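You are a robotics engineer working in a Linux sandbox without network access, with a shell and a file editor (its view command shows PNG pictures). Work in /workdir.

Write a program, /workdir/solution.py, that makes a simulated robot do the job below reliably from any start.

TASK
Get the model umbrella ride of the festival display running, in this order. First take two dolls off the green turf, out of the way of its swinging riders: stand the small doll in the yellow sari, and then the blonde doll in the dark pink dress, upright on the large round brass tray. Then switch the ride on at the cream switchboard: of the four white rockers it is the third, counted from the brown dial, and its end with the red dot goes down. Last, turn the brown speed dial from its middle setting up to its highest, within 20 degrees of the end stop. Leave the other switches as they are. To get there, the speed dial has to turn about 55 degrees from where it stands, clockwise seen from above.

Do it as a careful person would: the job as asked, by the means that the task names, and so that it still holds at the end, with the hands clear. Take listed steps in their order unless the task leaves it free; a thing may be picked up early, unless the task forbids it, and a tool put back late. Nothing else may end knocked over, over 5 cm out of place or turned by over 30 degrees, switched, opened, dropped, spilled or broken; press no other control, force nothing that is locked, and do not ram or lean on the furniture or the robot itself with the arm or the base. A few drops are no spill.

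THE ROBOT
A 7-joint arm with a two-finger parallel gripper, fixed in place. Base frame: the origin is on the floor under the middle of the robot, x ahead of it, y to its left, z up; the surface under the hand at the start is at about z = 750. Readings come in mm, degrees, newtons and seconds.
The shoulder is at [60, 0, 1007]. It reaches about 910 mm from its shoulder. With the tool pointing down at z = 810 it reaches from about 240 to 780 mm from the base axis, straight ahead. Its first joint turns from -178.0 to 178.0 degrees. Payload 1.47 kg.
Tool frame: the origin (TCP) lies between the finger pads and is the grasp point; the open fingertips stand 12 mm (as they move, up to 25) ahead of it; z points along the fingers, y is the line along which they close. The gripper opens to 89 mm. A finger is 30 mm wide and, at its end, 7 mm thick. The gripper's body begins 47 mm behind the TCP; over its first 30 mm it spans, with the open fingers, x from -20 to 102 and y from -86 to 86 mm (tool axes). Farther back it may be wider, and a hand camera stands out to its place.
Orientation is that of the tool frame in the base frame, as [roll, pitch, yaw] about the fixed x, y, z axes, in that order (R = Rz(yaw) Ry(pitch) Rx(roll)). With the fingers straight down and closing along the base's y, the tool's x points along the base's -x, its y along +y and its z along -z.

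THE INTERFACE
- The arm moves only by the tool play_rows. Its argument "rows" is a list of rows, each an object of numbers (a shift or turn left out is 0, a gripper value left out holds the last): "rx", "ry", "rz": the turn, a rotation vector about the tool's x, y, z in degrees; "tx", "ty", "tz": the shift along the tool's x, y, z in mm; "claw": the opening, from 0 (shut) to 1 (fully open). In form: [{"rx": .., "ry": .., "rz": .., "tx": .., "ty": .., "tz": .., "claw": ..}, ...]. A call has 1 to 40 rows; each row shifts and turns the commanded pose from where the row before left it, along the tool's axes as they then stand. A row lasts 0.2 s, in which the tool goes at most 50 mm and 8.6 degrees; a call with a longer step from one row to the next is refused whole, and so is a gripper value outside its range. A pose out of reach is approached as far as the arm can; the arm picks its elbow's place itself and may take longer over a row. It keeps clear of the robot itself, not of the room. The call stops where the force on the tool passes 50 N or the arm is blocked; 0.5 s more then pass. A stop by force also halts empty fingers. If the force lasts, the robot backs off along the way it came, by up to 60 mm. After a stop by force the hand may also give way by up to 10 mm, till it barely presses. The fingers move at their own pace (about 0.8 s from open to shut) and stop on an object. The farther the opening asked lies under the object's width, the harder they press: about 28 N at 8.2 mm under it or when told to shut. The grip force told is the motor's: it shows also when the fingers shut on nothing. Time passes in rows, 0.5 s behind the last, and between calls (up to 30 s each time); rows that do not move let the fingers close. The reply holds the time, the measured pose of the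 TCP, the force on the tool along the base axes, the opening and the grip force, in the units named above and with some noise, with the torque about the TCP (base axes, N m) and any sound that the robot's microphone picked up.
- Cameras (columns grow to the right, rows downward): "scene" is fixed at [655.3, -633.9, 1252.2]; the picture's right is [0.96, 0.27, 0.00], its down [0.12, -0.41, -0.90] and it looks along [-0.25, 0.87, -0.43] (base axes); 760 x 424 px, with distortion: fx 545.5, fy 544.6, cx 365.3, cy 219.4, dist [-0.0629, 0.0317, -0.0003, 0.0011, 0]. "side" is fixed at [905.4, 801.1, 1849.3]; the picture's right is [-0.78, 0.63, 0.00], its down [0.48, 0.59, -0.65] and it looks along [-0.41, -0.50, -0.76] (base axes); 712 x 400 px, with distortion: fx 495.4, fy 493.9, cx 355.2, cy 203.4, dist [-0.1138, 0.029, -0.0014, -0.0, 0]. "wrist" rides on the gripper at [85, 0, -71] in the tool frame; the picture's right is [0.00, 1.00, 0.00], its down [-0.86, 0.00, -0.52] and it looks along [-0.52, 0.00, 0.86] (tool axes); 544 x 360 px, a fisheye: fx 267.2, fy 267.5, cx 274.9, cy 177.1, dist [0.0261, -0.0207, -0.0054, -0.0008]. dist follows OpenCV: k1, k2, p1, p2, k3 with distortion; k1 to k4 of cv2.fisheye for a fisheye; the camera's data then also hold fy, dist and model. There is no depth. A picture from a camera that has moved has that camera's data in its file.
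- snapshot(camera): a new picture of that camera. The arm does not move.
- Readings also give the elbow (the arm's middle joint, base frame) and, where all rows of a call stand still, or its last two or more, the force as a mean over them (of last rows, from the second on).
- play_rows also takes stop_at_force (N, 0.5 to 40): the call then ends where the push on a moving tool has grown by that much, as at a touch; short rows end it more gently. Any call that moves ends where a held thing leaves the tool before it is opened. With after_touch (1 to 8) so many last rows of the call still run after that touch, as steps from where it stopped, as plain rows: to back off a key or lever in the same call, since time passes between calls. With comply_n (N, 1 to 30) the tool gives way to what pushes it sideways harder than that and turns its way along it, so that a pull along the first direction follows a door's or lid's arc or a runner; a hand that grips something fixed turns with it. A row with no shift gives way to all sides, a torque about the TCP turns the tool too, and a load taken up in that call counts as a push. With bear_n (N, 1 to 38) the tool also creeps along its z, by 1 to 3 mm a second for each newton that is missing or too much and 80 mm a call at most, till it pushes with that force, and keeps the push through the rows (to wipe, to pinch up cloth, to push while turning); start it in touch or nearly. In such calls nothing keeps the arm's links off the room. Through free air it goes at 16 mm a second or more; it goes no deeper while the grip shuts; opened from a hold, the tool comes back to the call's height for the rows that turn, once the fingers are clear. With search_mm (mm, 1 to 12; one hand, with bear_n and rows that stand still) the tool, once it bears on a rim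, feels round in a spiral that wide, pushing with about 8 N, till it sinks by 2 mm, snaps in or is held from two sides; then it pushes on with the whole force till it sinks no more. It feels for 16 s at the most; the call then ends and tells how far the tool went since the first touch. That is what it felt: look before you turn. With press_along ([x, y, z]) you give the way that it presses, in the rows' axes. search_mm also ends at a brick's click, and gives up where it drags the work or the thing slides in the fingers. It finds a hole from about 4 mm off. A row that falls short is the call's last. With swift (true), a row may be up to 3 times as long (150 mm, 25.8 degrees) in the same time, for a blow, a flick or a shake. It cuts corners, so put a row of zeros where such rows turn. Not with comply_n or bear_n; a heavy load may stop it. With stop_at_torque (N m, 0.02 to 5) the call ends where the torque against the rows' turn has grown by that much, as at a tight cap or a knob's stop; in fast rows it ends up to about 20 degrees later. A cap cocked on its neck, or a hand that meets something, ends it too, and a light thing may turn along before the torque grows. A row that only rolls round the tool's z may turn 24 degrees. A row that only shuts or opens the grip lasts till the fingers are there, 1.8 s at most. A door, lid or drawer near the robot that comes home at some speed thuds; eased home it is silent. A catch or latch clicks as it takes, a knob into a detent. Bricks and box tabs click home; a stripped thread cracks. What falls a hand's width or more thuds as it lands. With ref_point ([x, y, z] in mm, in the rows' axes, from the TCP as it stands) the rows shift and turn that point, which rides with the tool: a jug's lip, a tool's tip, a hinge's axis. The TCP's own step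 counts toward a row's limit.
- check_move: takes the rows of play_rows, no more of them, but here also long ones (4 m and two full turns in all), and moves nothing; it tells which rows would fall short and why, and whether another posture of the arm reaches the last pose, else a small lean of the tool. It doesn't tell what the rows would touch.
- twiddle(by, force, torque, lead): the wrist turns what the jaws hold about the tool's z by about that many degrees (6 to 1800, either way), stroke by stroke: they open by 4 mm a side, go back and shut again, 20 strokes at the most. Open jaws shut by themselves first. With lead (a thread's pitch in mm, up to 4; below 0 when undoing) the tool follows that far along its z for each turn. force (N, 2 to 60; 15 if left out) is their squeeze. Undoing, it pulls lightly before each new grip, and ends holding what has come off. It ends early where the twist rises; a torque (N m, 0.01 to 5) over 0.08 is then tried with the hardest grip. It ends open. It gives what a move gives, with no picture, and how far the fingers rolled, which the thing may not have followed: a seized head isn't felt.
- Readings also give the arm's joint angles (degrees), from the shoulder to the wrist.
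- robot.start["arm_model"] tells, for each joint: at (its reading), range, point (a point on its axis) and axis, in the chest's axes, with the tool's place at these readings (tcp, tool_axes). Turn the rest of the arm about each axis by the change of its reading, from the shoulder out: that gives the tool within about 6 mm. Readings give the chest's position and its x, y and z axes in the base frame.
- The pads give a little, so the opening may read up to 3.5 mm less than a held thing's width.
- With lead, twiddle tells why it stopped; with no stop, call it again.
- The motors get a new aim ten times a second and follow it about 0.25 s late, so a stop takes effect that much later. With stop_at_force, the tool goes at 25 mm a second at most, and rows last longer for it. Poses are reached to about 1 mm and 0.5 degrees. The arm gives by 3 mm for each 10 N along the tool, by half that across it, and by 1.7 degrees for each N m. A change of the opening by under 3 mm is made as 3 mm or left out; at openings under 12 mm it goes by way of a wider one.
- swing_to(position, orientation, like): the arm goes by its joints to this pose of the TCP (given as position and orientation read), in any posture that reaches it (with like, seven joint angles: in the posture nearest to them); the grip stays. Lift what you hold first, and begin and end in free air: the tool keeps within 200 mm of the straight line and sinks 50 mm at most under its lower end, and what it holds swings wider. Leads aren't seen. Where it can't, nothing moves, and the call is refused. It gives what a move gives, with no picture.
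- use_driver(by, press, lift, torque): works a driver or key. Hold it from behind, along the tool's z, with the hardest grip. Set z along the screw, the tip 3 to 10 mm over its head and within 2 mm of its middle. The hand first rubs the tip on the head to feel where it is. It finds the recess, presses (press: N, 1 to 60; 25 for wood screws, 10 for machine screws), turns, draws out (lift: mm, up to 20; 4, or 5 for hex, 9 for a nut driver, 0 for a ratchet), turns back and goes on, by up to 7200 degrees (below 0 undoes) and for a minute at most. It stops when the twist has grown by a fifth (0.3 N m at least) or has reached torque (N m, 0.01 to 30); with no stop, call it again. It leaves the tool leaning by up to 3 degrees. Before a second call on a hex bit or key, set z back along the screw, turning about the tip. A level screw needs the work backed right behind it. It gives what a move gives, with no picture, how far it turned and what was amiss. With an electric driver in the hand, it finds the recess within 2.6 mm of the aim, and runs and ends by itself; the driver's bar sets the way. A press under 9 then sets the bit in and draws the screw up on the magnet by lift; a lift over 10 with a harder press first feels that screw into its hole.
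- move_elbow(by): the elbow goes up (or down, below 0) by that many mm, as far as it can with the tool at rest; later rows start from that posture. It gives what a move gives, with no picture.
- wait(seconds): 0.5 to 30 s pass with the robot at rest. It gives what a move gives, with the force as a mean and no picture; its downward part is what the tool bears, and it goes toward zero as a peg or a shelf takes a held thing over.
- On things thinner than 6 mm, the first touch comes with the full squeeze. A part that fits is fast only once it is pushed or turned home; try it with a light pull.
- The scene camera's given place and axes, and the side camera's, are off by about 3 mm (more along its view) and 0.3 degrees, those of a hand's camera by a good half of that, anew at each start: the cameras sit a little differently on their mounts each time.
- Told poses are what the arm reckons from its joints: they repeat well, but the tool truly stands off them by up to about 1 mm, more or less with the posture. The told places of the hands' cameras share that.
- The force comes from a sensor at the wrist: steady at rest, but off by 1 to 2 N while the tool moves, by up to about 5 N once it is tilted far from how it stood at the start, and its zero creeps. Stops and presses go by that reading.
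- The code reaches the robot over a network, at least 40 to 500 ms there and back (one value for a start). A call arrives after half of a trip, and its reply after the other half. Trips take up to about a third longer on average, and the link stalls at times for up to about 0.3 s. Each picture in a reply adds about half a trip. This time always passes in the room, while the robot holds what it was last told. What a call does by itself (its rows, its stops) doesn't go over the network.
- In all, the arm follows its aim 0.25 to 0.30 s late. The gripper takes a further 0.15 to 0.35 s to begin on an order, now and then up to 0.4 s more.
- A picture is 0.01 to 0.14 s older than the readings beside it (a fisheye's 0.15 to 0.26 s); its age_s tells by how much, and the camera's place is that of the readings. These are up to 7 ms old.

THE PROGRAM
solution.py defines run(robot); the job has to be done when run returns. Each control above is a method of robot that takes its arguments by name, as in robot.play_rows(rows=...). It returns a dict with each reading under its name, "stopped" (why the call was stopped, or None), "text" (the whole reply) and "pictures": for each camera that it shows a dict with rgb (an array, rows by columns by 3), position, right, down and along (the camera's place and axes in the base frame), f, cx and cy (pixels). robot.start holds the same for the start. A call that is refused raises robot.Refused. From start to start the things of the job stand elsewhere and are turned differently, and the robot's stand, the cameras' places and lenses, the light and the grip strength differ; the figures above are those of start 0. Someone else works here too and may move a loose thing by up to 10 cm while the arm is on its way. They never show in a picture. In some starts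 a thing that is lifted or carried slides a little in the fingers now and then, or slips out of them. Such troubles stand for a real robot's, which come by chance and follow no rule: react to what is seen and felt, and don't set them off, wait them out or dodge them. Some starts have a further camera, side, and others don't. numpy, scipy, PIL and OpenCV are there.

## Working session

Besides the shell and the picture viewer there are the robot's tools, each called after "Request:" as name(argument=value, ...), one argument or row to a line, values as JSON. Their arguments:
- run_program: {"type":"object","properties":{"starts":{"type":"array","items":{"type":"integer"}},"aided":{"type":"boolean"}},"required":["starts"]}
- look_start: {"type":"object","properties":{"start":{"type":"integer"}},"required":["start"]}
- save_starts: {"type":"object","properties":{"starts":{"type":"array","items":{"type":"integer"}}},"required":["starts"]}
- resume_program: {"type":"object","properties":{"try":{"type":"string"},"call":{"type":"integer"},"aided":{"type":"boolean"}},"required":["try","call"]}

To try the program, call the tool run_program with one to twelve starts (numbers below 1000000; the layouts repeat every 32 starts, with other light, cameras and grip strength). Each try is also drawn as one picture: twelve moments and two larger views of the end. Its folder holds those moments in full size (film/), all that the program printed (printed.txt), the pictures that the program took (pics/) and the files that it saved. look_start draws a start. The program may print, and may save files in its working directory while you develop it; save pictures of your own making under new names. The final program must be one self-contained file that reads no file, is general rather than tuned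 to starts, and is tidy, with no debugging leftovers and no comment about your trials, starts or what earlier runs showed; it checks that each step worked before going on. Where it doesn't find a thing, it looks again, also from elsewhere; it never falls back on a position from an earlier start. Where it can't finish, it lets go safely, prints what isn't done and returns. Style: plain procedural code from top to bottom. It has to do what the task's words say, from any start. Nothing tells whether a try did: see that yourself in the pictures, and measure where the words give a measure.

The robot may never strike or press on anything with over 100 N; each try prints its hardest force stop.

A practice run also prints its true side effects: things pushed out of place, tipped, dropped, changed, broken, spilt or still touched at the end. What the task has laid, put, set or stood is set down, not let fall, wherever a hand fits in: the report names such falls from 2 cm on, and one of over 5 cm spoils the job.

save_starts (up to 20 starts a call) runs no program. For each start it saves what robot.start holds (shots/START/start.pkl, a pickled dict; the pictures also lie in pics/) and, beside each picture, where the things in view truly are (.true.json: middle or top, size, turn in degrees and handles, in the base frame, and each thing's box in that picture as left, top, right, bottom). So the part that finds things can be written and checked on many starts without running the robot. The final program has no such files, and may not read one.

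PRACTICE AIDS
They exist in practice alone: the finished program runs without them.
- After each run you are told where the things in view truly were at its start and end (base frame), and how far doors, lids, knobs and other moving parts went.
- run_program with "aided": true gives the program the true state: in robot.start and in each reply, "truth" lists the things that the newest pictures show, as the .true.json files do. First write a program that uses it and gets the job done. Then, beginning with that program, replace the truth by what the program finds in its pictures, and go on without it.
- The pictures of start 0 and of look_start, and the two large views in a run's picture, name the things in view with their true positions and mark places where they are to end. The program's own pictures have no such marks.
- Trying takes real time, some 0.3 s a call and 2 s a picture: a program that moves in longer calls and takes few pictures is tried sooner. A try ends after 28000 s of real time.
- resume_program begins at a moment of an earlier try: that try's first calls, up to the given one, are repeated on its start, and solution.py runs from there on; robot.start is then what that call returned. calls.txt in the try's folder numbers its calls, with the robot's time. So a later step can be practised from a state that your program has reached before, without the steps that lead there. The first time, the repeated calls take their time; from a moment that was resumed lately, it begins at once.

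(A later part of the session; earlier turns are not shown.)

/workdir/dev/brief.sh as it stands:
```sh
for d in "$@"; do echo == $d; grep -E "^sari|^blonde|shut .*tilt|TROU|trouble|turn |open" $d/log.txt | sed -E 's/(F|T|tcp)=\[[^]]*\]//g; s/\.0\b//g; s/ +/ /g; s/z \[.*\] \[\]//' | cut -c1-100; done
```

Request:
run_program(
  starts=[8,9,10,12,15,17,18],
  aided=true,
)

```text
start 8: the program ran to its end; ended at 160 s after 126 calls; force stops 0; side effects: none; picture: runs/010_start8/film.png
truly, at the start (base frame, mm): yellow sari doll middle [731.0, 301.0, 841.0], turned 54.0 degrees; large brass tray middle [315.0, -129.0, 760.0], turned -144.0 degrees; blonde doll middle [786.0, -168.0, 842.0], turned -31.0 degrees; umbrella switch middle [574.0, -332.0, 802.0], turned to -0.0 degrees (shut 0.0, open 24.0); speed dial middle [575.0, -493.0, 813.0], turned to 60.0 degrees (shut 0.0, open 120.0); sponge middle [300.0, -540.0, 766.0]
truly, at the end (base frame, mm): yellow sari doll middle [324.0, -84.0, 839.0], turned -52.0 degrees; large brass tray middle [315.0, -129.0, 760.0], turned -144.0 degrees; blonde doll middle [306.0, -181.0, 840.0], turned 14.0 degrees; umbrella switch middle [575.0, -332.0, 802.0], turned to 24.0 degrees (shut 0.0, open 24.0); speed dial middle [575.0, -493.0, 813.0], turned to 115.2 degrees (shut 0.0, open 120.0); umbrella ride canopy middle [812.0, 119.0, 1041.0], turned to 5698.8 degrees (shut 0.0, open 360.0); floral-frocked doll rider middle [751.0, 54.0, 869.0], turned to 7.4 degrees (shut -70.0, open 70.0); small potted plant middle [573.0, 26.0, 825.0], turned -90.0 degrees; rose-frocked doll rider middle [732.0, 157.0, 869.0], turned to 7.4 degrees (shut -70.0, open 70.0); grey-frocked doll rider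 middle [855.0, 41.0, 869.0], turned to 7.4 degrees (shut -70.0, open 70.0)
truly, parts that move: umbrella switch turns from 0 (shut) to 24 (open) degrees: -0 at the start, -0 to 24 on the way, 24 at the end; speed dial turns from 0 (shut) to 120 (open) degrees: 60 at the start, 60 to 115.4 on the way, 115.2 at the end; swing switch turns from 0 (shut) to 24 (open) degrees: -0 at the start, -0 to -0 on the way, -0 at the end; carousel switch turns from 0 (shut) to 24 (open) degrees: -0 at the start, -0 to -0 on the way, -0 at the end; lights switch turns from 0 (shut) to 24 (open) degrees: 24 at the start, 24 to 24 on the way, 24 at the end; canopy tassel turns from -60 (shut) to 60 (open) degrees: 0 at the start, 0 to 0 on the way, -0 at the end; umbrella ride canopy turns from 0 (shut) to 360 (open) degrees: -0 at the start, -0 to 5698.8 on the way, 5698.8 at the end; blonde doll's right arm turns from 0 (shut) to 130 (open) degrees: 62 at the start, 61.9 to 62 on the way, 61.9 at the end

start 9: the program ran to its end; ended at 194 s after 127 calls; force stops 0; side effects: doll pink tipped; doll pink was dropped, not set down; blonde doll was let fall 16 cm into its place; picture: runs/010_start9/film.png
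truly, at the start (base frame, mm): yellow sari doll middle [781.0, 266.0, 841.0], turned 158.0 degrees; large brass tray middle [330.0, -168.0, 760.0], turned 87.0 degrees; blonde doll middle [801.0, -354.0, 842.0], turned -169.0 degrees; umbrella switch middle [574.0, -332.0, 802.0], turned to -0.0 degrees (shut 0.0, open 24.0); speed dial middle [575.0, -493.0, 813.0], turned to 60.0 degrees (shut 0.0, open 120.0)
truly, at the end (base frame, mm): yellow sari doll middle [265.0, -150.0, 839.0], turned -105.0 degrees; large brass tray middle [330.0, -168.0, 760.0], turned 87.0 degrees; blonde doll middle [825.0, -515.0, 785.0], turned -56.0 degrees; umbrella switch middle [575.0, -332.0, 802.0], turned to 24.0 degrees (shut 0.0, open 24.0); speed dial middle [575.0, -493.0, 813.0], turned to 115.4 degrees (shut 0.0, open 120.0); umbrella ride canopy middle [812.0, 119.0, 1041.0], turned to 6177.9 degrees (shut 0.0, open 360.0); blue-frocked doll rider middle [730.0, 86.0, 869.0], turned to 7.4 degrees (shut -70.0, open 70.0); rose-frocked doll rider middle [818.0, 30.0, 869.0], turned to 7.4 degrees (shut -70.0, open 70.0); small potted plant middle [573.0, -84.0, 825.0], turned -90.0 degrees; black-hatted doll rider middle [757.0, 185.0, 885.0], turned to 7.7 degrees (shut -70.0, open 70.0)
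truly, parts that move: umbrella switch turns from 0 (shut) to 24 (open) degrees: -0 at the start, -0 to 24 on the way, 24 at the end; speed dial turns from 0 (shut) to 120 (open) degrees: 60 at the start, 60 to 115.4 on the way, 115.4 at the end; swing switch turns from 0 (shut) to 24 (open) degrees: -0 at the start, -0 to -0 on the way, -0 at the end; carousel switch turns from 0 (shut) to 24 (open) degrees: -0 at the start, -0 to -0 on the way, -0 at the end; lights switch turns from 0 (shut) to 24 (open) degrees: 24 at the start, 24 to 24 on the way, 24 at the end; canopy tassel turns from -60 (shut) to 60 (open) degrees: 0 at the start, 0 to 0 on the way, -0 at the end; umbrella ride canopy turns from 0 (shut) to 360 (open) degrees: -0 at the start, -0 to 6177.9 on the way, 6177.9 at the end; rose-frocked doll rider turns from -70 (shut) to 70 (open) degrees: -0 at the start, -0 to 7.4 on the way, 7.4 at the end

start 10: the program ran to its end; ended at 162 s after 125 calls; force stops 0; side effects: none; picture: runs/010_start10/film.png
truly, at the start (base frame, mm): yellow sari doll middle [583.0, 613.0, 841.0], turned -82.0 degrees; large brass tray middle [314.0, 450.0, 760.0], turned 158.0 degrees; blonde doll middle [707.0, 209.0, 842.0], turned 147.0 degrees; umbrella switch middle [574.0, 68.0, 802.0], turned to -0.0 degrees (shut 0.0, open 24.0); speed dial middle [575.0, -93.0, 813.0], turned to 60.0 degrees (shut 0.0, open 120.0); carousel switch middle [574.0, 21.0, 802.0], turned to -0.0 degrees (shut 0.0, open 24.0); lights switch middle [576.0, -26.0, 802.0], turned to 24.0 degrees (shut 0.0, open 24.0); swing switch middle [575.0, 115.0, 802.0], turned to -0.0 degrees (shut 0.0, open 24.0); sponge middle [300.0, -140.0, 766.0]; blonde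 doll's left arm middle [690.0, 224.0, 841.0], turned to 6.0 degrees (shut 0.0, open 130.0); blonde doll's right arm middle [744.0, 207.0, 851.0], turned to 62.0 degrees (shut 0.0, open 130.0)
truly, at the end (base frame, mm): yellow sari doll middle [314.0, 481.0, 839.0], turned -41.0 degrees; large brass tray middle [314.0, 450.0, 760.0], turned 158.0 degrees; blonde doll middle [315.0, 398.0, 840.0], turned 116.0 degrees; umbrella switch middle [576.0, 68.0, 802.0], turned to 24.0 degrees (shut 0.0, open 24.0); speed dial middle [575.0, -93.0, 813.0], turned to 115.3 degrees (shut 0.0, open 120.0); umbrella ride canopy middle [812.0, 519.0, 1041.0], turned to 5613.2 degrees (shut 0.0, open 360.0); grey-frocked doll rider middle [738.0, 470.0, 869.0], turned to 7.4 degrees (shut -70.0, open 70.0); small potted plant middle [573.0, 420.0, 825.0], turned -90.0 degrees; black-hatted doll rider middle [835.0, 436.0, 885.0], turned to 7.7 degrees (shut -70.0, open 70.0); floral-frocked doll rider middle [743.0, 574.0, 869.0], turned to 7.4 degrees (shut -70.0, open 70.0); blonde doll's right arm middle [345.0, 377.0, 849.0], turned to 61.9 degrees (shut 0.0, open 130.0)
truly, parts that move: umbrella switch turns from 0 (shut) to 24 (open) degrees: -0 at the start, -0 to 24 on the way, 24 at the end; speed dial turns from 0 (shut) to 120 (open) degrees: 60 at the start, 59.9 to 115.3 on the way, 115.3 at the end; carousel switch turns from 0 (shut) to 24 (open) degrees: -0 at the start, -0 to -0 on the way, -0 at the end; lights switch turns from 0 (shut) to 24 (open) degrees: 24 at the start, 24 to 24 on the way, 24 at the end; swing switch turns from 0 (shut) to 24 (open) degrees: -0 at the start, -0 to -0 on the way, -0 at the end; blonde doll's left arm turns from 0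 (shut) to 130 (open) degrees: 6 at the start, 6 to 6 on the way, 6 at the end; blonde doll's right arm turns from 0 (shut) to 130 (open) degrees: 62 at the start, 61.9 to 62 on the way, 61.9 at the end; spray bottle trigger turns from 0 (shut) to 20 (open) degrees: -0 at the start, -0 to -0 on the way, -0 at the end

start 12: the program ran to its end; ended at 154 s after 113 calls; force stops 0; side effects: none; picture: runs/010_start12/film.png
truly, at the start (base frame, mm): yellow sari doll middle [653.0, 468.0, 841.0], turned -121.0 degrees; large brass tray middle [300.0, 200.0, 760.0], turned 102.0 degrees; blonde doll middle [917.0, -96.0, 842.0], turned -158.0 degrees; umbrella switch middle [574.0, -132.0, 802.0], turned to -0.0 degrees (shut 0.0, open 24.0); speed dial middle [575.0, -293.0, 813.0], turned to 60.0 degrees (shut 0.0, open 120.0); swing switch middle [574.0, -85.0, 802.0], turned to -0.0 degrees (shut 0.0, open 24.0); small potted plant middle [540.0, 86.0, 825.0], turned -90.0 degrees; carousel switch middle [574.0, -179.0, 802.0], turned to -0.0 degrees (shut 0.0, open 24.0); lights switch middle [575.0, -226.0, 802.0], turned to 24.0 degrees (shut 0.0, open 24.0)
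truly, at the end (base frame, mm): yellow sari doll middle [640.0, 472.0, 841.0], turned -123.0 degrees; large brass tray middle [300.0, 200.0, 760.0], turned 102.0 degrees; blonde doll middle [273.0, 155.0, 840.0], turned -38.0 degrees; umbrella switch middle [575.0, -132.0, 802.0], turned to 24.0 degrees (shut 0.0, open 24.0); speed dial middle [575.0, -293.0, 813.0], turned to 115.2 degrees (shut 0.0, open 120.0); umbrella ride canopy middle [812.0, 319.0, 1041.0], turned to 5358.9 degrees (shut 0.0, open 360.0); floral-frocked doll rider middle [777.0, 237.0, 869.0], turned to 7.4 degrees (shut -70.0, open 70.0); rose-frocked doll rider middle [724.0, 327.0, 869.0], turned to 7.4 degrees (shut -70.0, open 70.0); small potted plant middle [540.0, 86.0, 825.0], turned -90.0 degrees; grey-frocked doll rider middle [879.0, 260.0, 869.0], turned to 7.4 degrees (shut -70.0, open 70.0)
truly, parts that move: umbrella switch turns from 0 (shut) to 24 (open) degrees: -0 at the start, -0 to 24 on the way, 24 at the end; speed dial turns from 0 (shut) to 120 (open) degrees: 60 at the start, 59.9 to 115.2 on the way, 115.2 at the end; swing switch turns from 0 (shut) to 24 (open) degrees: -0 at the start, -0 to -0 on the way, -0 at the end; carousel switch turns from 0 (shut) to 24 (open) degrees: -0 at the start, -0 to -0 on the way, -0 at the end; lights switch turns from 0 (shut) to 24 (open) degrees: 24 at the start, 24 to 24 on the way, 24 at the end; spray bottle trigger turns from 0 (shut) to 20 (open) degrees: -0 at the start, -0 to -0 on the way, -0 at the end; canopy tassel turns from -60 (shut) to 60 (open) degrees: 0 at the start, 0 to 0 on the way, 0 at the end; umbrella ride canopy turns from 0 (shut) to 360 (open) degrees: -0 at the start, -0 to 5358.9 on the way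, 5358.9 at the end

start 15: the program ran to its end; ended at 194 s after 125 calls; force stops 1, the hardest at 50 N; side effects: none; picture: runs/010_start15/film.png
truly, at the start (base frame, mm): yellow sari doll middle [534.0, 639.0, 841.0], turned -57.0 degrees; large brass tray middle [379.0, 242.0, 760.0], turned 88.0 degrees; blonde doll middle [803.0, 123.0, 842.0], turned 18.0 degrees; umbrella switch middle [574.0, 68.0, 802.0], turned to -0.0 degrees (shut 0.0, open 24.0); speed dial middle [575.0, -93.0, 813.0], turned to 60.0 degrees (shut 0.0, open 120.0)
truly, at the end (base frame, mm): yellow sari doll middle [378.0, 290.0, 839.0], turned -103.0 degrees; large brass tray middle [379.0, 242.0, 760.0], turned 88.0 degrees; blonde doll middle [380.0, 191.0, 840.0], turned 108.0 degrees; umbrella switch middle [576.0, 68.0, 802.0], turned to 24.0 degrees (shut 0.0, open 24.0); speed dial middle [575.0, -93.0, 813.0], turned to 115.4 degrees (shut 0.0, open 120.0); umbrella ride canopy middle [812.0, 519.0, 1041.0], turned to 6811.4 degrees (shut 0.0, open 360.0); rose-frocked doll rider middle [724.0, 507.0, 869.0], turned to 7.4 degrees (shut -70.0, open 70.0); floral-frocked doll rider middle [796.0, 432.0, 869.0], turned to 7.4 degrees (shut -70.0, open 70.0); small potted plant middle [573.0, 422.0, 825.0], turned -90.0 degrees; blonde doll's right arm middle [407.0, 166.0, 849.0], turned to 61.9 degrees (shut 0.0, open 130.0); blue-frocked doll rider middle [774.0, 599.0, 869.0], turned to 7.4 degrees (shut -70.0, open 70.0); blonde doll's left arm middle [376.0, 213.0, 839.0], turned to 6.0 degrees (shut 0.0, open 130.0)
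truly, parts that move: umbrella switch turns from 0 (shut) to 24 (open) degrees: -0 at the start, -0 to 24 on the way, 24 at the end; speed dial turns from 0 (shut) to 120 (open) degrees: 60 at the start, 60 to 115.4 on the way, 115.4 at the end; lights switch turns from 0 (shut) to 24 (open) degrees: 24 at the start, 24 to 24 on the way, 24 at the end; carousel switch turns from 0 (shut) to 24 (open) degrees: -0 at the start, -0 to -0 on the way, -0 at the end; spray bottle trigger turns from 0 (shut) to 20 (open) degrees: -0 at the start, -0 to -0 on the way, -0 at the end; swing switch turns from 0 (shut) to 24 (open) degrees: -0 at the start, -0 to -0 on the way, -0 at the end; blonde doll's right arm turns from 0 (shut) to 130 (open) degrees: 62 at the start, 61.9 to 62 on the way, 61.9 at the end; blonde doll's left arm turns from 0 (shut) to 130 (open) degrees: 6 at the start, 6 to 6 on the way, 6 at the end

start 17: the program ran to its end; ended at 165 s after 126 calls; force stops 0; side effects: none; picture: runs/010_start17/film.png
truly, at the start (base frame, mm): yellow sari doll middle [800.0, 305.0, 841.0], turned -68.0 degrees; large brass tray middle [383.0, -61.0, 760.0], turned -163.0 degrees; blonde doll middle [774.0, -307.0, 842.0], turned -55.0 degrees; umbrella switch middle [624.0, -282.0, 802.0], turned to -0.0 degrees (shut 0.0, open 24.0); speed dial middle [625.0, -443.0, 813.0], turned to 60.0 degrees (shut 0.0, open 120.0); small potted plant middle [623.0, -3.0, 825.0], turned -90.0 degrees
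truly, at the end (base frame, mm): yellow sari doll middle [371.0, -13.0, 839.0], turned -150.0 degrees; large brass tray middle [383.0, -61.0, 760.0], turned -163.0 degrees; blonde doll middle [397.0, -112.0, 840.0], turned 19.0 degrees; umbrella switch middle [625.0, -282.0, 802.0], turned to 24.0 degrees (shut 0.0, open 24.0); speed dial middle [625.0, -443.0, 813.0], turned to 118.4 degrees (shut 0.0, open 120.0); umbrella ride canopy middle [862.0, 169.0, 1041.0], turned to 5749.5 degrees (shut 0.0, open 360.0); rose-frocked doll rider middle [781.0, 130.0, 869.0], turned to 7.8 degrees (shut -70.0, open 70.0); small potted plant middle [623.0, -3.0, 825.0], turned -90.0 degrees; blonde doll's left arm middle [419.0, -107.0, 839.0], turned to 6.0 degrees (shut 0.0, open 130.0); floral-frocked doll rider middle [874.0, 80.0, 869.0], turned to 7.8 degrees (shut -70.0, open 70.0); blonde doll's right arm middle [372.0, -139.0, 849.0], turned to 61.9 degrees (shut 0.0, open 130.0); blue-frocked doll rider middle [800.0, 234.0, 869.0], turned to 7.8 degrees (shut -70.0, open 70.0)
truly, parts that move: umbrella switch turns from 0 (shut) to 24 (open) degrees: -0 at the start, -0 to 24 on the way, 24 at the end; speed dial turns from 0 (shut) to 120 (open) degrees: 60 at the start, 60 to 118.4 on the way, 118.4 at the end; swing switch turns from 0 (shut) to 24 (open) degrees: -0 at the start, -0 to -0 on the way, -0 at the end; canopy tassel turns from -60 (shut) to 60 (open) degrees: 0 at the start, 0 to 0 on the way, 0 at the end; umbrella ride canopy turns from 0 (shut) to 360 (open) degrees: -0 at the start, -0 to 5749.5 on the way, 5749.5 at the end; blonde doll's right arm turns from 0 (shut) to 130 (open) degrees: 62 at the start, 61.9 to 62 on the way, 61.9 at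 the end; blonde doll's left arm turns from 0 (shut) to 130 (open) degrees: 6 at the start, 6 to 6 on the way, 6 at the end; carousel switch turns from 0 (shut) to 24 (open) degrees: -0 at the start, -0 to -0 on the way, -0 at the end

start 18: the program ran to its end; ended at 182 s after 125 calls; force stops 0; side effects: none; picture: runs/010_start18/film.png
truly, at the start (base frame, mm): yellow sari doll middle [596.0, 357.0, 841.0], turned 165.0 degrees; large brass tray middle [369.0, 278.0, 760.0], turned -12.0 degrees; blonde doll middle [865.0, 149.0, 842.0], turned 153.0 degrees; umbrella switch middle [574.0, -132.0, 802.0], turned to -0.0 degrees (shut 0.0, open 24.0); speed dial middle [575.0, -293.0, 813.0], turned to 60.0 degrees (shut 0.0, open 120.0); sponge middle [300.0, -340.0, 766.0]; lights switch middle [575.0, -226.0, 802.0], turned to 24.0 degrees (shut 0.0, open 24.0); carousel switch middle [574.0, -179.0, 802.0], turned to -0.0 degrees (shut 0.0, open 24.0); swing switch middle [574.0, -85.0, 802.0], turned to -0.0 degrees (shut 0.0, open 24.0); ride switchboard cord middle [569.0, -474.0, 765.0]; spray bottle trigger middle [412.0, -685.0, 975.0], turned to -0.0 degrees (shut 0.0, open 20.0); ride switchboard plug middle [595.0, -570.0, 835.0], turned -90.0 degrees; spray bottle middle [400.0, -650.0, 885.0], turned 110.0 degrees
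truly, at the end (base frame, mm): yellow sari doll middle [361.0, 323.0, 839.0], turned -178.0 degrees; large brass tray middle [369.0, 278.0, 760.0], turned -12.0 degrees; blonde doll middle [377.0, 227.0, 840.0], turned -162.0 degrees; umbrella switch middle [575.0, -132.0, 802.0], turned to 24.0 degrees (shut 0.0, open 24.0); speed dial middle [575.0, -293.0, 813.0], turned to 114.8 degrees (shut 0.0, open 120.0); umbrella ride canopy middle [812.0, 319.0, 1041.0], turned to 6362.8 degrees (shut 0.0, open 360.0); grey-frocked doll rider middle [772.0, 240.0, 869.0], turned to 7.4 degrees (shut -70.0, open 70.0); floral-frocked doll rider middle [725.0, 333.0, 869.0], turned to 7.4 degrees (shut -70.0, open 70.0); blonde doll's right arm middle [403.0, 254.0, 849.0], turned to 61.9 degrees (shut 0.0, open 130.0); small potted plant middle [626.0, 86.0, 825.0], turned -90.0 degrees; black-hatted doll rider middle [873.0, 258.0, 885.0], turned to 7.6 degrees (shut -70.0, open 70.0); blonde doll's left arm middle [355.0, 223.0, 839.0], turned to 6.0 degrees (shut 0.0, open 130.0)
truly, parts that move: umbrella switch turns from 0 (shut) to 24 (open) degrees: -0 at the start, -0 to 24 on the way, 24 at the end; speed dial turns from 0 (shut) to 120 (open) degrees: 60 at the start, 60 to 114.8 on the way, 114.8 at the end; lights switch turns from 0 (shut) to 24 (open) degrees: 24 at the start, 24 to 24 on the way, 24 at the end; carousel switch turns from 0 (shut) to 24 (open) degrees: -0 at the start, -0 to -0 on the way, -0 at the end; swing switch turns from 0 (shut) to 24 (open) degrees: -0 at the start, -0 to -0 on the way, -0 at the end; spray bottle trigger turns from 0 (shut) to 20 (open) degrees: -0 at the start, -0 to -0 on the way, -0 at the end; canopy tassel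 turns from -60 (shut) to 60 (open) degrees: 0 at the start, 0 to 0 on the way, 0 at the end; umbrella ride canopy turns from 0 (shut) to 360 (open) degrees: -0 at the start, -0 to 6362.8 on the way, 6362.8 at the end
```

```bash
cd /workdir; bash dev/brief.sh runs/010_*; tail -12 runs/010_start17/log.txt | cut -c1-150
```

```text
== runs/010_start10
sari az 30 tilt 40 rel 71 gap 43 cost 0.4
 shut t=45.2 w=17.8 g=14.8 | [585, 609, 844] yaw -82 tilt 5  
 open t=64.2 w=47.7 g=0.1 | [314, 481, 839] yaw -41 tilt 0  
blonde az -20 tilt 30 rel 120 gap 77 cost 0.2
 shut t=88.4 w=58.5 g=20.2 | [706, 208, 842] yaw 147 tilt 1  
 open t=109.2 w=88.1 g=0 | [315, 398, 840] yaw 116 tilt 0  
 turn t=147.2 az=-39.5 w=37.7 24 115.2 {} 
== runs/010_start12
sari az 0 tilt 30 rel 69 gap 47 cost 0
 shut t=46.3 w=16.8 g=19.2 | [648, 469, 843] yaw -123 tilt 5  
TROUBLE the arm did not get to [650. 462. 938.] (stopped in row 4: the held thing left the tool; the
 trouble t=47.9 w=0 g=22.7 | [638, 474, 842] yaw -123 tilt 2  stopped in row 4: the held thing left 
 trouble t=52.6 w=88.8 g=0 | [637, 476, 843] yaw -123 tilt 4  
 trouble t=55.5 w=88.8 g=0.1 | [640, 472, 841] yaw -123 tilt 0  
blonde az 20 tilt 60 rel 82 gap 63 cost 2.7
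 shut t=75.2 w=58.9 g=27.6 | [917, -97, 842] yaw -158 tilt 1  
 open t=101.6 w=88.8 g=0.1 | [273, 155, 840] yaw -38 tilt 0  
 turn t=140.5 az=-58.9 w=37.5 24 115.1 {} 
== runs/010_start15
sari az 0 tilt 30 rel 20 gap 57 cost 0
 shut t=53.8 w=24.4 g=24.5 | [533, 639, 842] yaw -57 tilt 4  
 open t=78.2 w=53.6 g=0.1 | [378, 290, 839] yaw -103 tilt 0  
blonde az 20 tilt 30 rel 101 gap 93 cost 0.2
 shut t=105 w=58.3 g=27.1 | [803, 124, 842] yaw 18 tilt 1  
 open t=129.1 w=87.9 g=0 | [380, 191, 840] yaw 108 tilt 0  
 turn t=174.8 az=-39.2 w=37.7 24 115.3 {} 
== runs/010_start17
sari az -50 tilt 60 rel 130 gap 17 cost 7.8
 shut t=45.8 w=19.5 g=22.4 | [800, 299, 842] yaw -64 tilt 5  
 open t=66.7 w=49.2 g=0.1 | [374, -16, 840] yaw -150 tilt 2  
blonde az -10 tilt 30 rel 112 gap 94 cost 0
 shut t=90 w=58.4 g=27.8 | [776, -306, 842] yaw -55 tilt 1  
 open t=111.4 w=88.8 g=0.1 | [397, -112, 840] yaw 19 tilt 0  
 turn t=150.4 az=-67.3 w=37.3 24 116.7 {} 
== runs/010_start18
sari az 0 tilt 30 rel 139 gap 79 cost 0
 shut t=48.5 w=20 g=22 | [597, 356, 842] yaw 172 tilt 2  
 open t=68.6 w=49.1 g=0 | [361, 323, 839] yaw -178 tilt 0  
blonde az 20 tilt 50 rel 147 gap 31 cost 3.3
 shut t=95.7 w=58.4 g=27.7 | [865, 149, 842] yaw 153 tilt 1  
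 open t=122.7 w=88.4 g=0.1 | [377, 227, 840] yaw -162 tilt 0  
 turn t=165.8 az=-58.8 w=37.6 24 114.8 {} 
== runs/010_start8
sari az -20 tilt 30 rel 40 gap 49 cost 0.1
 shut t=42.8 w=21.3 g=23.2 | [729, 308, 841] yaw 56 tilt 3  
 open t=64.3 w=50.7 g=0.2 | [323, -84, 840] yaw -52 tilt 1  
blonde az 0 tilt 30 rel 108 gap 85 cost 0
 shut t=86.4 w=58.5 g=26.3 | [787, -167, 842] yaw -31 tilt 1  
 open t=107.4 w=88.5 g=0 | [306, -181, 840] yaw 14 tilt 0  
 turn t=144.1 az=-73.1 w=37.5 24 115.4 {} 
== runs/010_start9
sari az -60 tilt 50 rel 72 gap 18 cost 6.6
 shut t=52 w=17.3 g=25 | [782, 272, 844] yaw 158 tilt 4  
 open t=75.2 w=54.7 g=0 | [348, -136, 844] yaw 56 tilt 12  
blonde az 30 tilt 50 rel 84 gap 38 cost 1.8
 shut t=109.8 w=22.9 g=23.7 | [837, -363, 846] yaw 151 tilt 21  
 open t=133.2 w=42.8 g=0.1 | [825, -515, 785] yaw -56 tilt 88  
 turn t=177.8 az=-72.8 w=37.6 24 115.3 {} 
  touch    t=108.2 tcp=[ 388. -113.  900.] w=58.4 g=27.3 F=[-0.3  0.   0.1] | [397.0, -110.0, 840.0] yaw 20.0 tilt 1 z [754.0, 927.0] [] 
  open     t=111.4 tcp=[ 388. -112.  900.] w=88.8 g=0.1 F=[ 0.   0.  -0.2] | [397.0, -112.0, 840.0] yaw 19.0 tilt 0 z [754.0, 926.0] [] 
  done     t=114.4 tcp=[ 355. -142.  978.] w=88.8 g=0.0 F=[-0.1  0.1 -0.2] | [397.0, -112.0, 840.0] yaw 19.0 tilt 0 z [754.0, 926.0] [] 
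  over     t=128.8 tcp=[ 643.2 -281.7  850.6] az=-0.2 w=0.0 F=[0.4 0.3 0.2] T=[-0.05  0.06 -0.01] -0.0 60.0 {} 
  touch    t=131.6 tcp=[ 642.8 -281.9  837.2] az=0.3 w=0.0 F=[-0.1  0.5  0.8] T=[-0.07  0.06  0.  ] 0.2 60.0 {} stopped in row 11: the force on the to
  push     t=132.4 tcp=[ 643.  -282.   837.1] az=-0.2 w=0.0 F=[-0.5  0.7  3.1] T=[-0.05  0.1  -0.02] 0.7 60.0 {} 
  push     t=133.3 tcp=[ 643.2 -282.   836.8] az=-0.2 w=0.0 F=[-1.5  1.4  5.4] T=[-0.02  0.15 -0.01] 2.2 60.0 {} 
  push     t=134.1 tcp=[ 644.3 -281.5  835.8] az=0.4 w=0.0 F=[2.1 0.  4.2] T=[-0.05 -0.07  0.  ] 8.7 60.0 {} 
  push     t=134.9 tcp=[ 643.1 -281.7  833. ] az=-0.3 w=0.0 F=[-1.9  1.9  6.7] T=[-0.04  0.14 -0.02] 24.0 60.0 {'heard': 'click'} 
  at       t=145.2 tcp=[ 621.4 -443.9  827.2] az=-12.2 w=62.4 F=[ 0.2  0.2 -0.1] T=[-0.04  0.02 -0.01] 24.0 60.0 {} 
  shut     t=147.0 tcp=[ 622.2 -442.6  827.9] az=-12.0 w=37.3 F=[ 1.6  2.4 -0.1] T=[-0.04 -0.08  0.03] 24.0 61.5 {} 
  turn     t=150.4 tcp=[ 623.7 -440.9  828. ] az=-67.3 w=37.3 F=[2.3 3.9 0. ] T=[-0.07  0.    0.  ] 24.0 116.7 {} 
```

```bash
cd /workdir; ls; ls dev dev/src runs; cat dev/src/a_head.py dev/src/b_arm.py
```

```text
dev
pics
runs
shots
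solution.py
start0
dev:
brief.sh
carve.png
carve.py
e1.py
e2.py
e3.py
e4.py
e5.py
fake.py
g.png
kin.py
m_scene_0.png
m_scene_12.png
m_scene_6.png
m_side_0.png
m_side_12.png
m_side_6.png
m_wrist_0.png
m_wrist_12.png
m_wrist_6.png
mont.py
s.png
src
t.png
v1.py
v2.py
v_blonde.png
v_yellow.png

dev/src:
a_head.py
b_arm.py
d_plan.py

runs:
002_start0
003_start0
003_start13
004_start0
004_start5
005_start0
006_start0
007_start1
007_start11
008_start0
008_start5
009_start1
009_start2
009_start3
009_start4
009_start5
009_start6
010_start10
010_start12
010_start15
010_start17
010_start18
010_start8
010_start9
"""Clear two dolls onto the brass tray, switch the umbrella ride on and turn it up.

Lengths are in mm and angles in degrees, in the robot's base frame.
"""
from types import SimpleNamespace

import cv2
import numpy as np
from scipy import ndimage, optimize
from scipy.spatial.transform import Rotation

TABLE_Z = 750.0
TURF_Z = 756.0
TRAVEL_Z = 1180.0
FULL_OPENING = 89.0
UP = np.array([0.0, 0.0, 1.0])

CELL = 10.0
GRID_X = np.arange(100.0, 1151.0, CELL)
GRID_Y = np.arange(-850.0, 1001.0, CELL)
GRID_Z = np.arange(750.0, 1251.0, CELL)


class Trouble(Exception):
    """A step could not be done or did not work."""


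# ---------------------------------------------------------------- geometry

def heading(angle):
    """Level unit vector at this azimuth."""
    return np.array([np.cos(np.radians(angle)), np.sin(np.radians(angle)), 0.0])


def bearing(vector):
    return np.degrees(np.arctan2(vector[1], vector[0]))


def wrap(angle):
    return (angle + 180.0) % 360.0 - 180.0


def about(axis, angle):
    return Rotation.from_rotvec(np.asarray(axis) * np.radians(angle)).as_matrix()


def tool_axes(azimuth, tilt):
    """Fingers leaning from straight down toward the azimuth, closing level, camera on top."""
    out, t = heading(azimuth), np.radians(tilt)
    z = out * np.sin(t) - UP * np.cos(t)
    x = out * np.cos(t) + UP * np.sin(t)
    return np.column_stack([x, np.cross(z, x), z])


def interpolate(poses, step, turn):
    """Poses along the straight pieces between poses, at most step mm and turn degrees apart."""
    path = []
    for (p0, r0), (p1, r1) in zip(poses, poses[1:]):
        twist = Rotation.from_matrix(r0.T @ r1).as_rotvec()
        count = max(np.linalg.norm(p1 - p0) / step, np.degrees(np.linalg.norm(twist)) / turn)
        count = max(int(np.ceil(count)), 1)
        shares = np.arange(1, count + 1) / count
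        turns = Rotation.from_rotvec(np.outer(shares, twist)).as_matrix()
        path += [(p0 + s * (p1 - p0), r0 @ m) for s, m in zip(shares, turns)]
    return path


# ---------------------------------------------------------------- arm model

def forward(ctx, joints):
    """Joint points, joint axes, TCP and tool axes for an array of postures."""
    model = ctx.robot.start["arm_model"]
    angles = np.radians(joints - np.array(model["at"]))
    turn = np.broadcast_to(ctx.chest_axes, (len(joints), 3, 3))
    shift = np.broadcast_to(ctx.chest, (len(joints), 3))
    points, axes = [], []
    for k, (point, axis) in enumerate(zip(np.array(model["point"]), np.array(model["axis"]))):
        points.append(turn @ point + shift)
        axes.append(turn @ axis)
        turn = turn @ Rotation.from_rotvec(np.outer(angles[:, k], axis)).as_matrix()
        shift = points[-1] - turn @ point
    tcp = turn @ np.array(model["tcp"]) + shift
    return np.stack(points, 1), np.stack(axes, 1), tcp, turn @ np.array(model["tool_axes"]).T


def inverse(ctx, joints, places, axes, rounds):
    """Postures near joints that reach the poses, and how far (mm) each falls short."""
    low, high = np.array(ctx.robot.start["arm_model"]["range"]).T
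    lever = 200.0
    for k in range(rounds + 1):
        points, hinges, tcp, turn = forward(ctx, joints)
        twist = Rotation.from_matrix(axes @ turn.transpose(0, 2, 1)).as_rotvec()
        miss = np.hstack([places - tcp, lever * twist])
        if k == rounds:
            break
        jac = np.concatenate([np.cross(hinges, tcp[:, None] - points), lever * hinges], 2)
        gram = jac.transpose(0, 2, 1) @ jac + 100.0 * np.eye(6)
        change = np.degrees(jac @ np.linalg.solve(gram, miss[..., None]))[..., 0]
        change /= np.maximum(np.abs(change).max(1, keepdims=True) / 15.0, 1.0)
        joints = np.clip(joints + change, low + 4, high - 4)
    return joints, np.linalg.norm(miss, axis=1)


def easy_postures(ctx, places, axes):
    """Elbow-up postures for the poses, and how far each falls short."""
    wrists = places - 250.0 * axes[:, :, 2] - ctx.shoulder
    seeds = np.tile([0.0, 0.0, 0.0, 100.0, 0.0, 60.0, 0.0], (len(places), 1))
    seeds[:, 0] = bearing(wrists.T)
    seeds[:, 6] = wrap(seeds[:, 0] - bearing(axes[:, :, 1].T) - 90.0)
    return inverse(ctx, seeds, places, axes, 30)


def trace(ctx, joints, paths):
    """Follow each path from its posture: the postures on the way and the worst shortfall."""
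    postures, short = [joints], np.zeros(len(paths))
    for k in range(max(map(len, paths))):
        poses = [path[min(k, len(path) - 1)] for path in paths]
        joints, miss = inverse(ctx, joints, np.array([p for p, _ in poses]),
                               np.array([r for _, r in poses]), 4)
        postures.append(joints)
        short = np.maximum(short, miss)
    return np.stack(postures, 1), short


# ---------------------------------------------------------------- moving

def note(ctx, reply):
    """Keep the readings of a reply."""
    ctx.place = np.array(reply["position"], float)
    ctx.axes = Rotation.from_euler("xyz", reply["orientation"], degrees=True).as_matrix()
    ctx.joints = np.array(reply["joint angles"], float)
    ctx.opening = reply["gripper_width"]
    ctx.force = np.array(reply["wrist_force"], float)
    ctx.torque = np.array(reply["torque"], float)
    ctx.reply = reply
    return reply


def rows_through(start, path):
    rows = []
    for (p0, r0), (p1, r1) in zip([start] + path, path):
        twist = Rotation.from_matrix(r0.T @ r1).as_rotvec(degrees=True)
        values = np.concatenate([r0.T @ (p1 - p0), twist])
        rows.append(dict(zip(("tx", "ty", "tz", "rx", "ry", "rz"), values.round(3).tolist())))
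    return rows


def can_move(ctx, poses):
    """Whether the robot itself says that it can go through the poses from here."""
    start = (ctx.place, ctx.axes)
    rows = rows_through(start, interpolate([start] + poses, 150.0, 25.0))
    reply = ctx.robot.check_move(rows=rows[:40])
    return "row" not in str(reply.get("would fall short", ""))


def move(ctx, poses, step=40.0, turn=7.0, **options):
    """Go straight through the poses; returns why the robot stopped early, or None."""
    start = (ctx.place, ctx.axes)
    rows = rows_through(start, interpolate([start] + poses, step, turn))
    for k in range(0, len(rows), 40):
        if note(ctx, ctx.robot.play_rows(rows=rows[k:k + 40], **options))["stopped"]:
            return ctx.reply["stopped"]
    return None


def go(ctx, poses, step=40.0, turn=7.0):
    """A move through free air that has to arrive."""
    stopped = move(ctx, poses, step, turn)
    if stopped or np.linalg.norm(ctx.place - poses[-1][0]) > 8.0:
        raise Trouble(f"the arm did not get to {poses[-1][0].round()} ({stopped})")


def swing(ctx, place, axes, posture=None):
    """Go by the joints to a pose high above the table."""
    if posture is None:
        posture = easy_postures(ctx, place[None], axes[None])[0][0]
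    angles = Rotation.from_matrix(axes).as_euler("xyz", degrees=True)
    try:
        note(ctx, ctx.robot.swing_to(position=place.tolist(), orientation=angles.tolist(),
                                     like=posture.tolist()))
    except ctx.robot.Refused as refusal:
        raise Trouble(f"no way to {place.round()} ({refusal})")
    if ctx.reply["stopped"]:
        raise Trouble(f"stopped on the way to {place.round()} ({ctx.reply['stopped']})")


def grip(ctx, opening):
    claw = float(np.clip(opening / FULL_OPENING, 0.0, 1.0))
    note(ctx, ctx.robot.play_rows(rows=[{"claw": claw}, {}]))


def rest(ctx, seconds=0.5):
    return note(ctx, ctx.robot.wait(seconds=seconds))


def connect(robot):
    ctx = SimpleNamespace(robot=robot)
    ctx.chest = np.array(robot.start["chest position"], float)
    ctx.chest_axes = np.array(robot.start["chest axes"], float).T
    ctx.shoulder = ctx.chest + ctx.chest_axes @ robot.start["arm_model"]["point"][1]
    note(ctx, robot.start)
    return ctx
```

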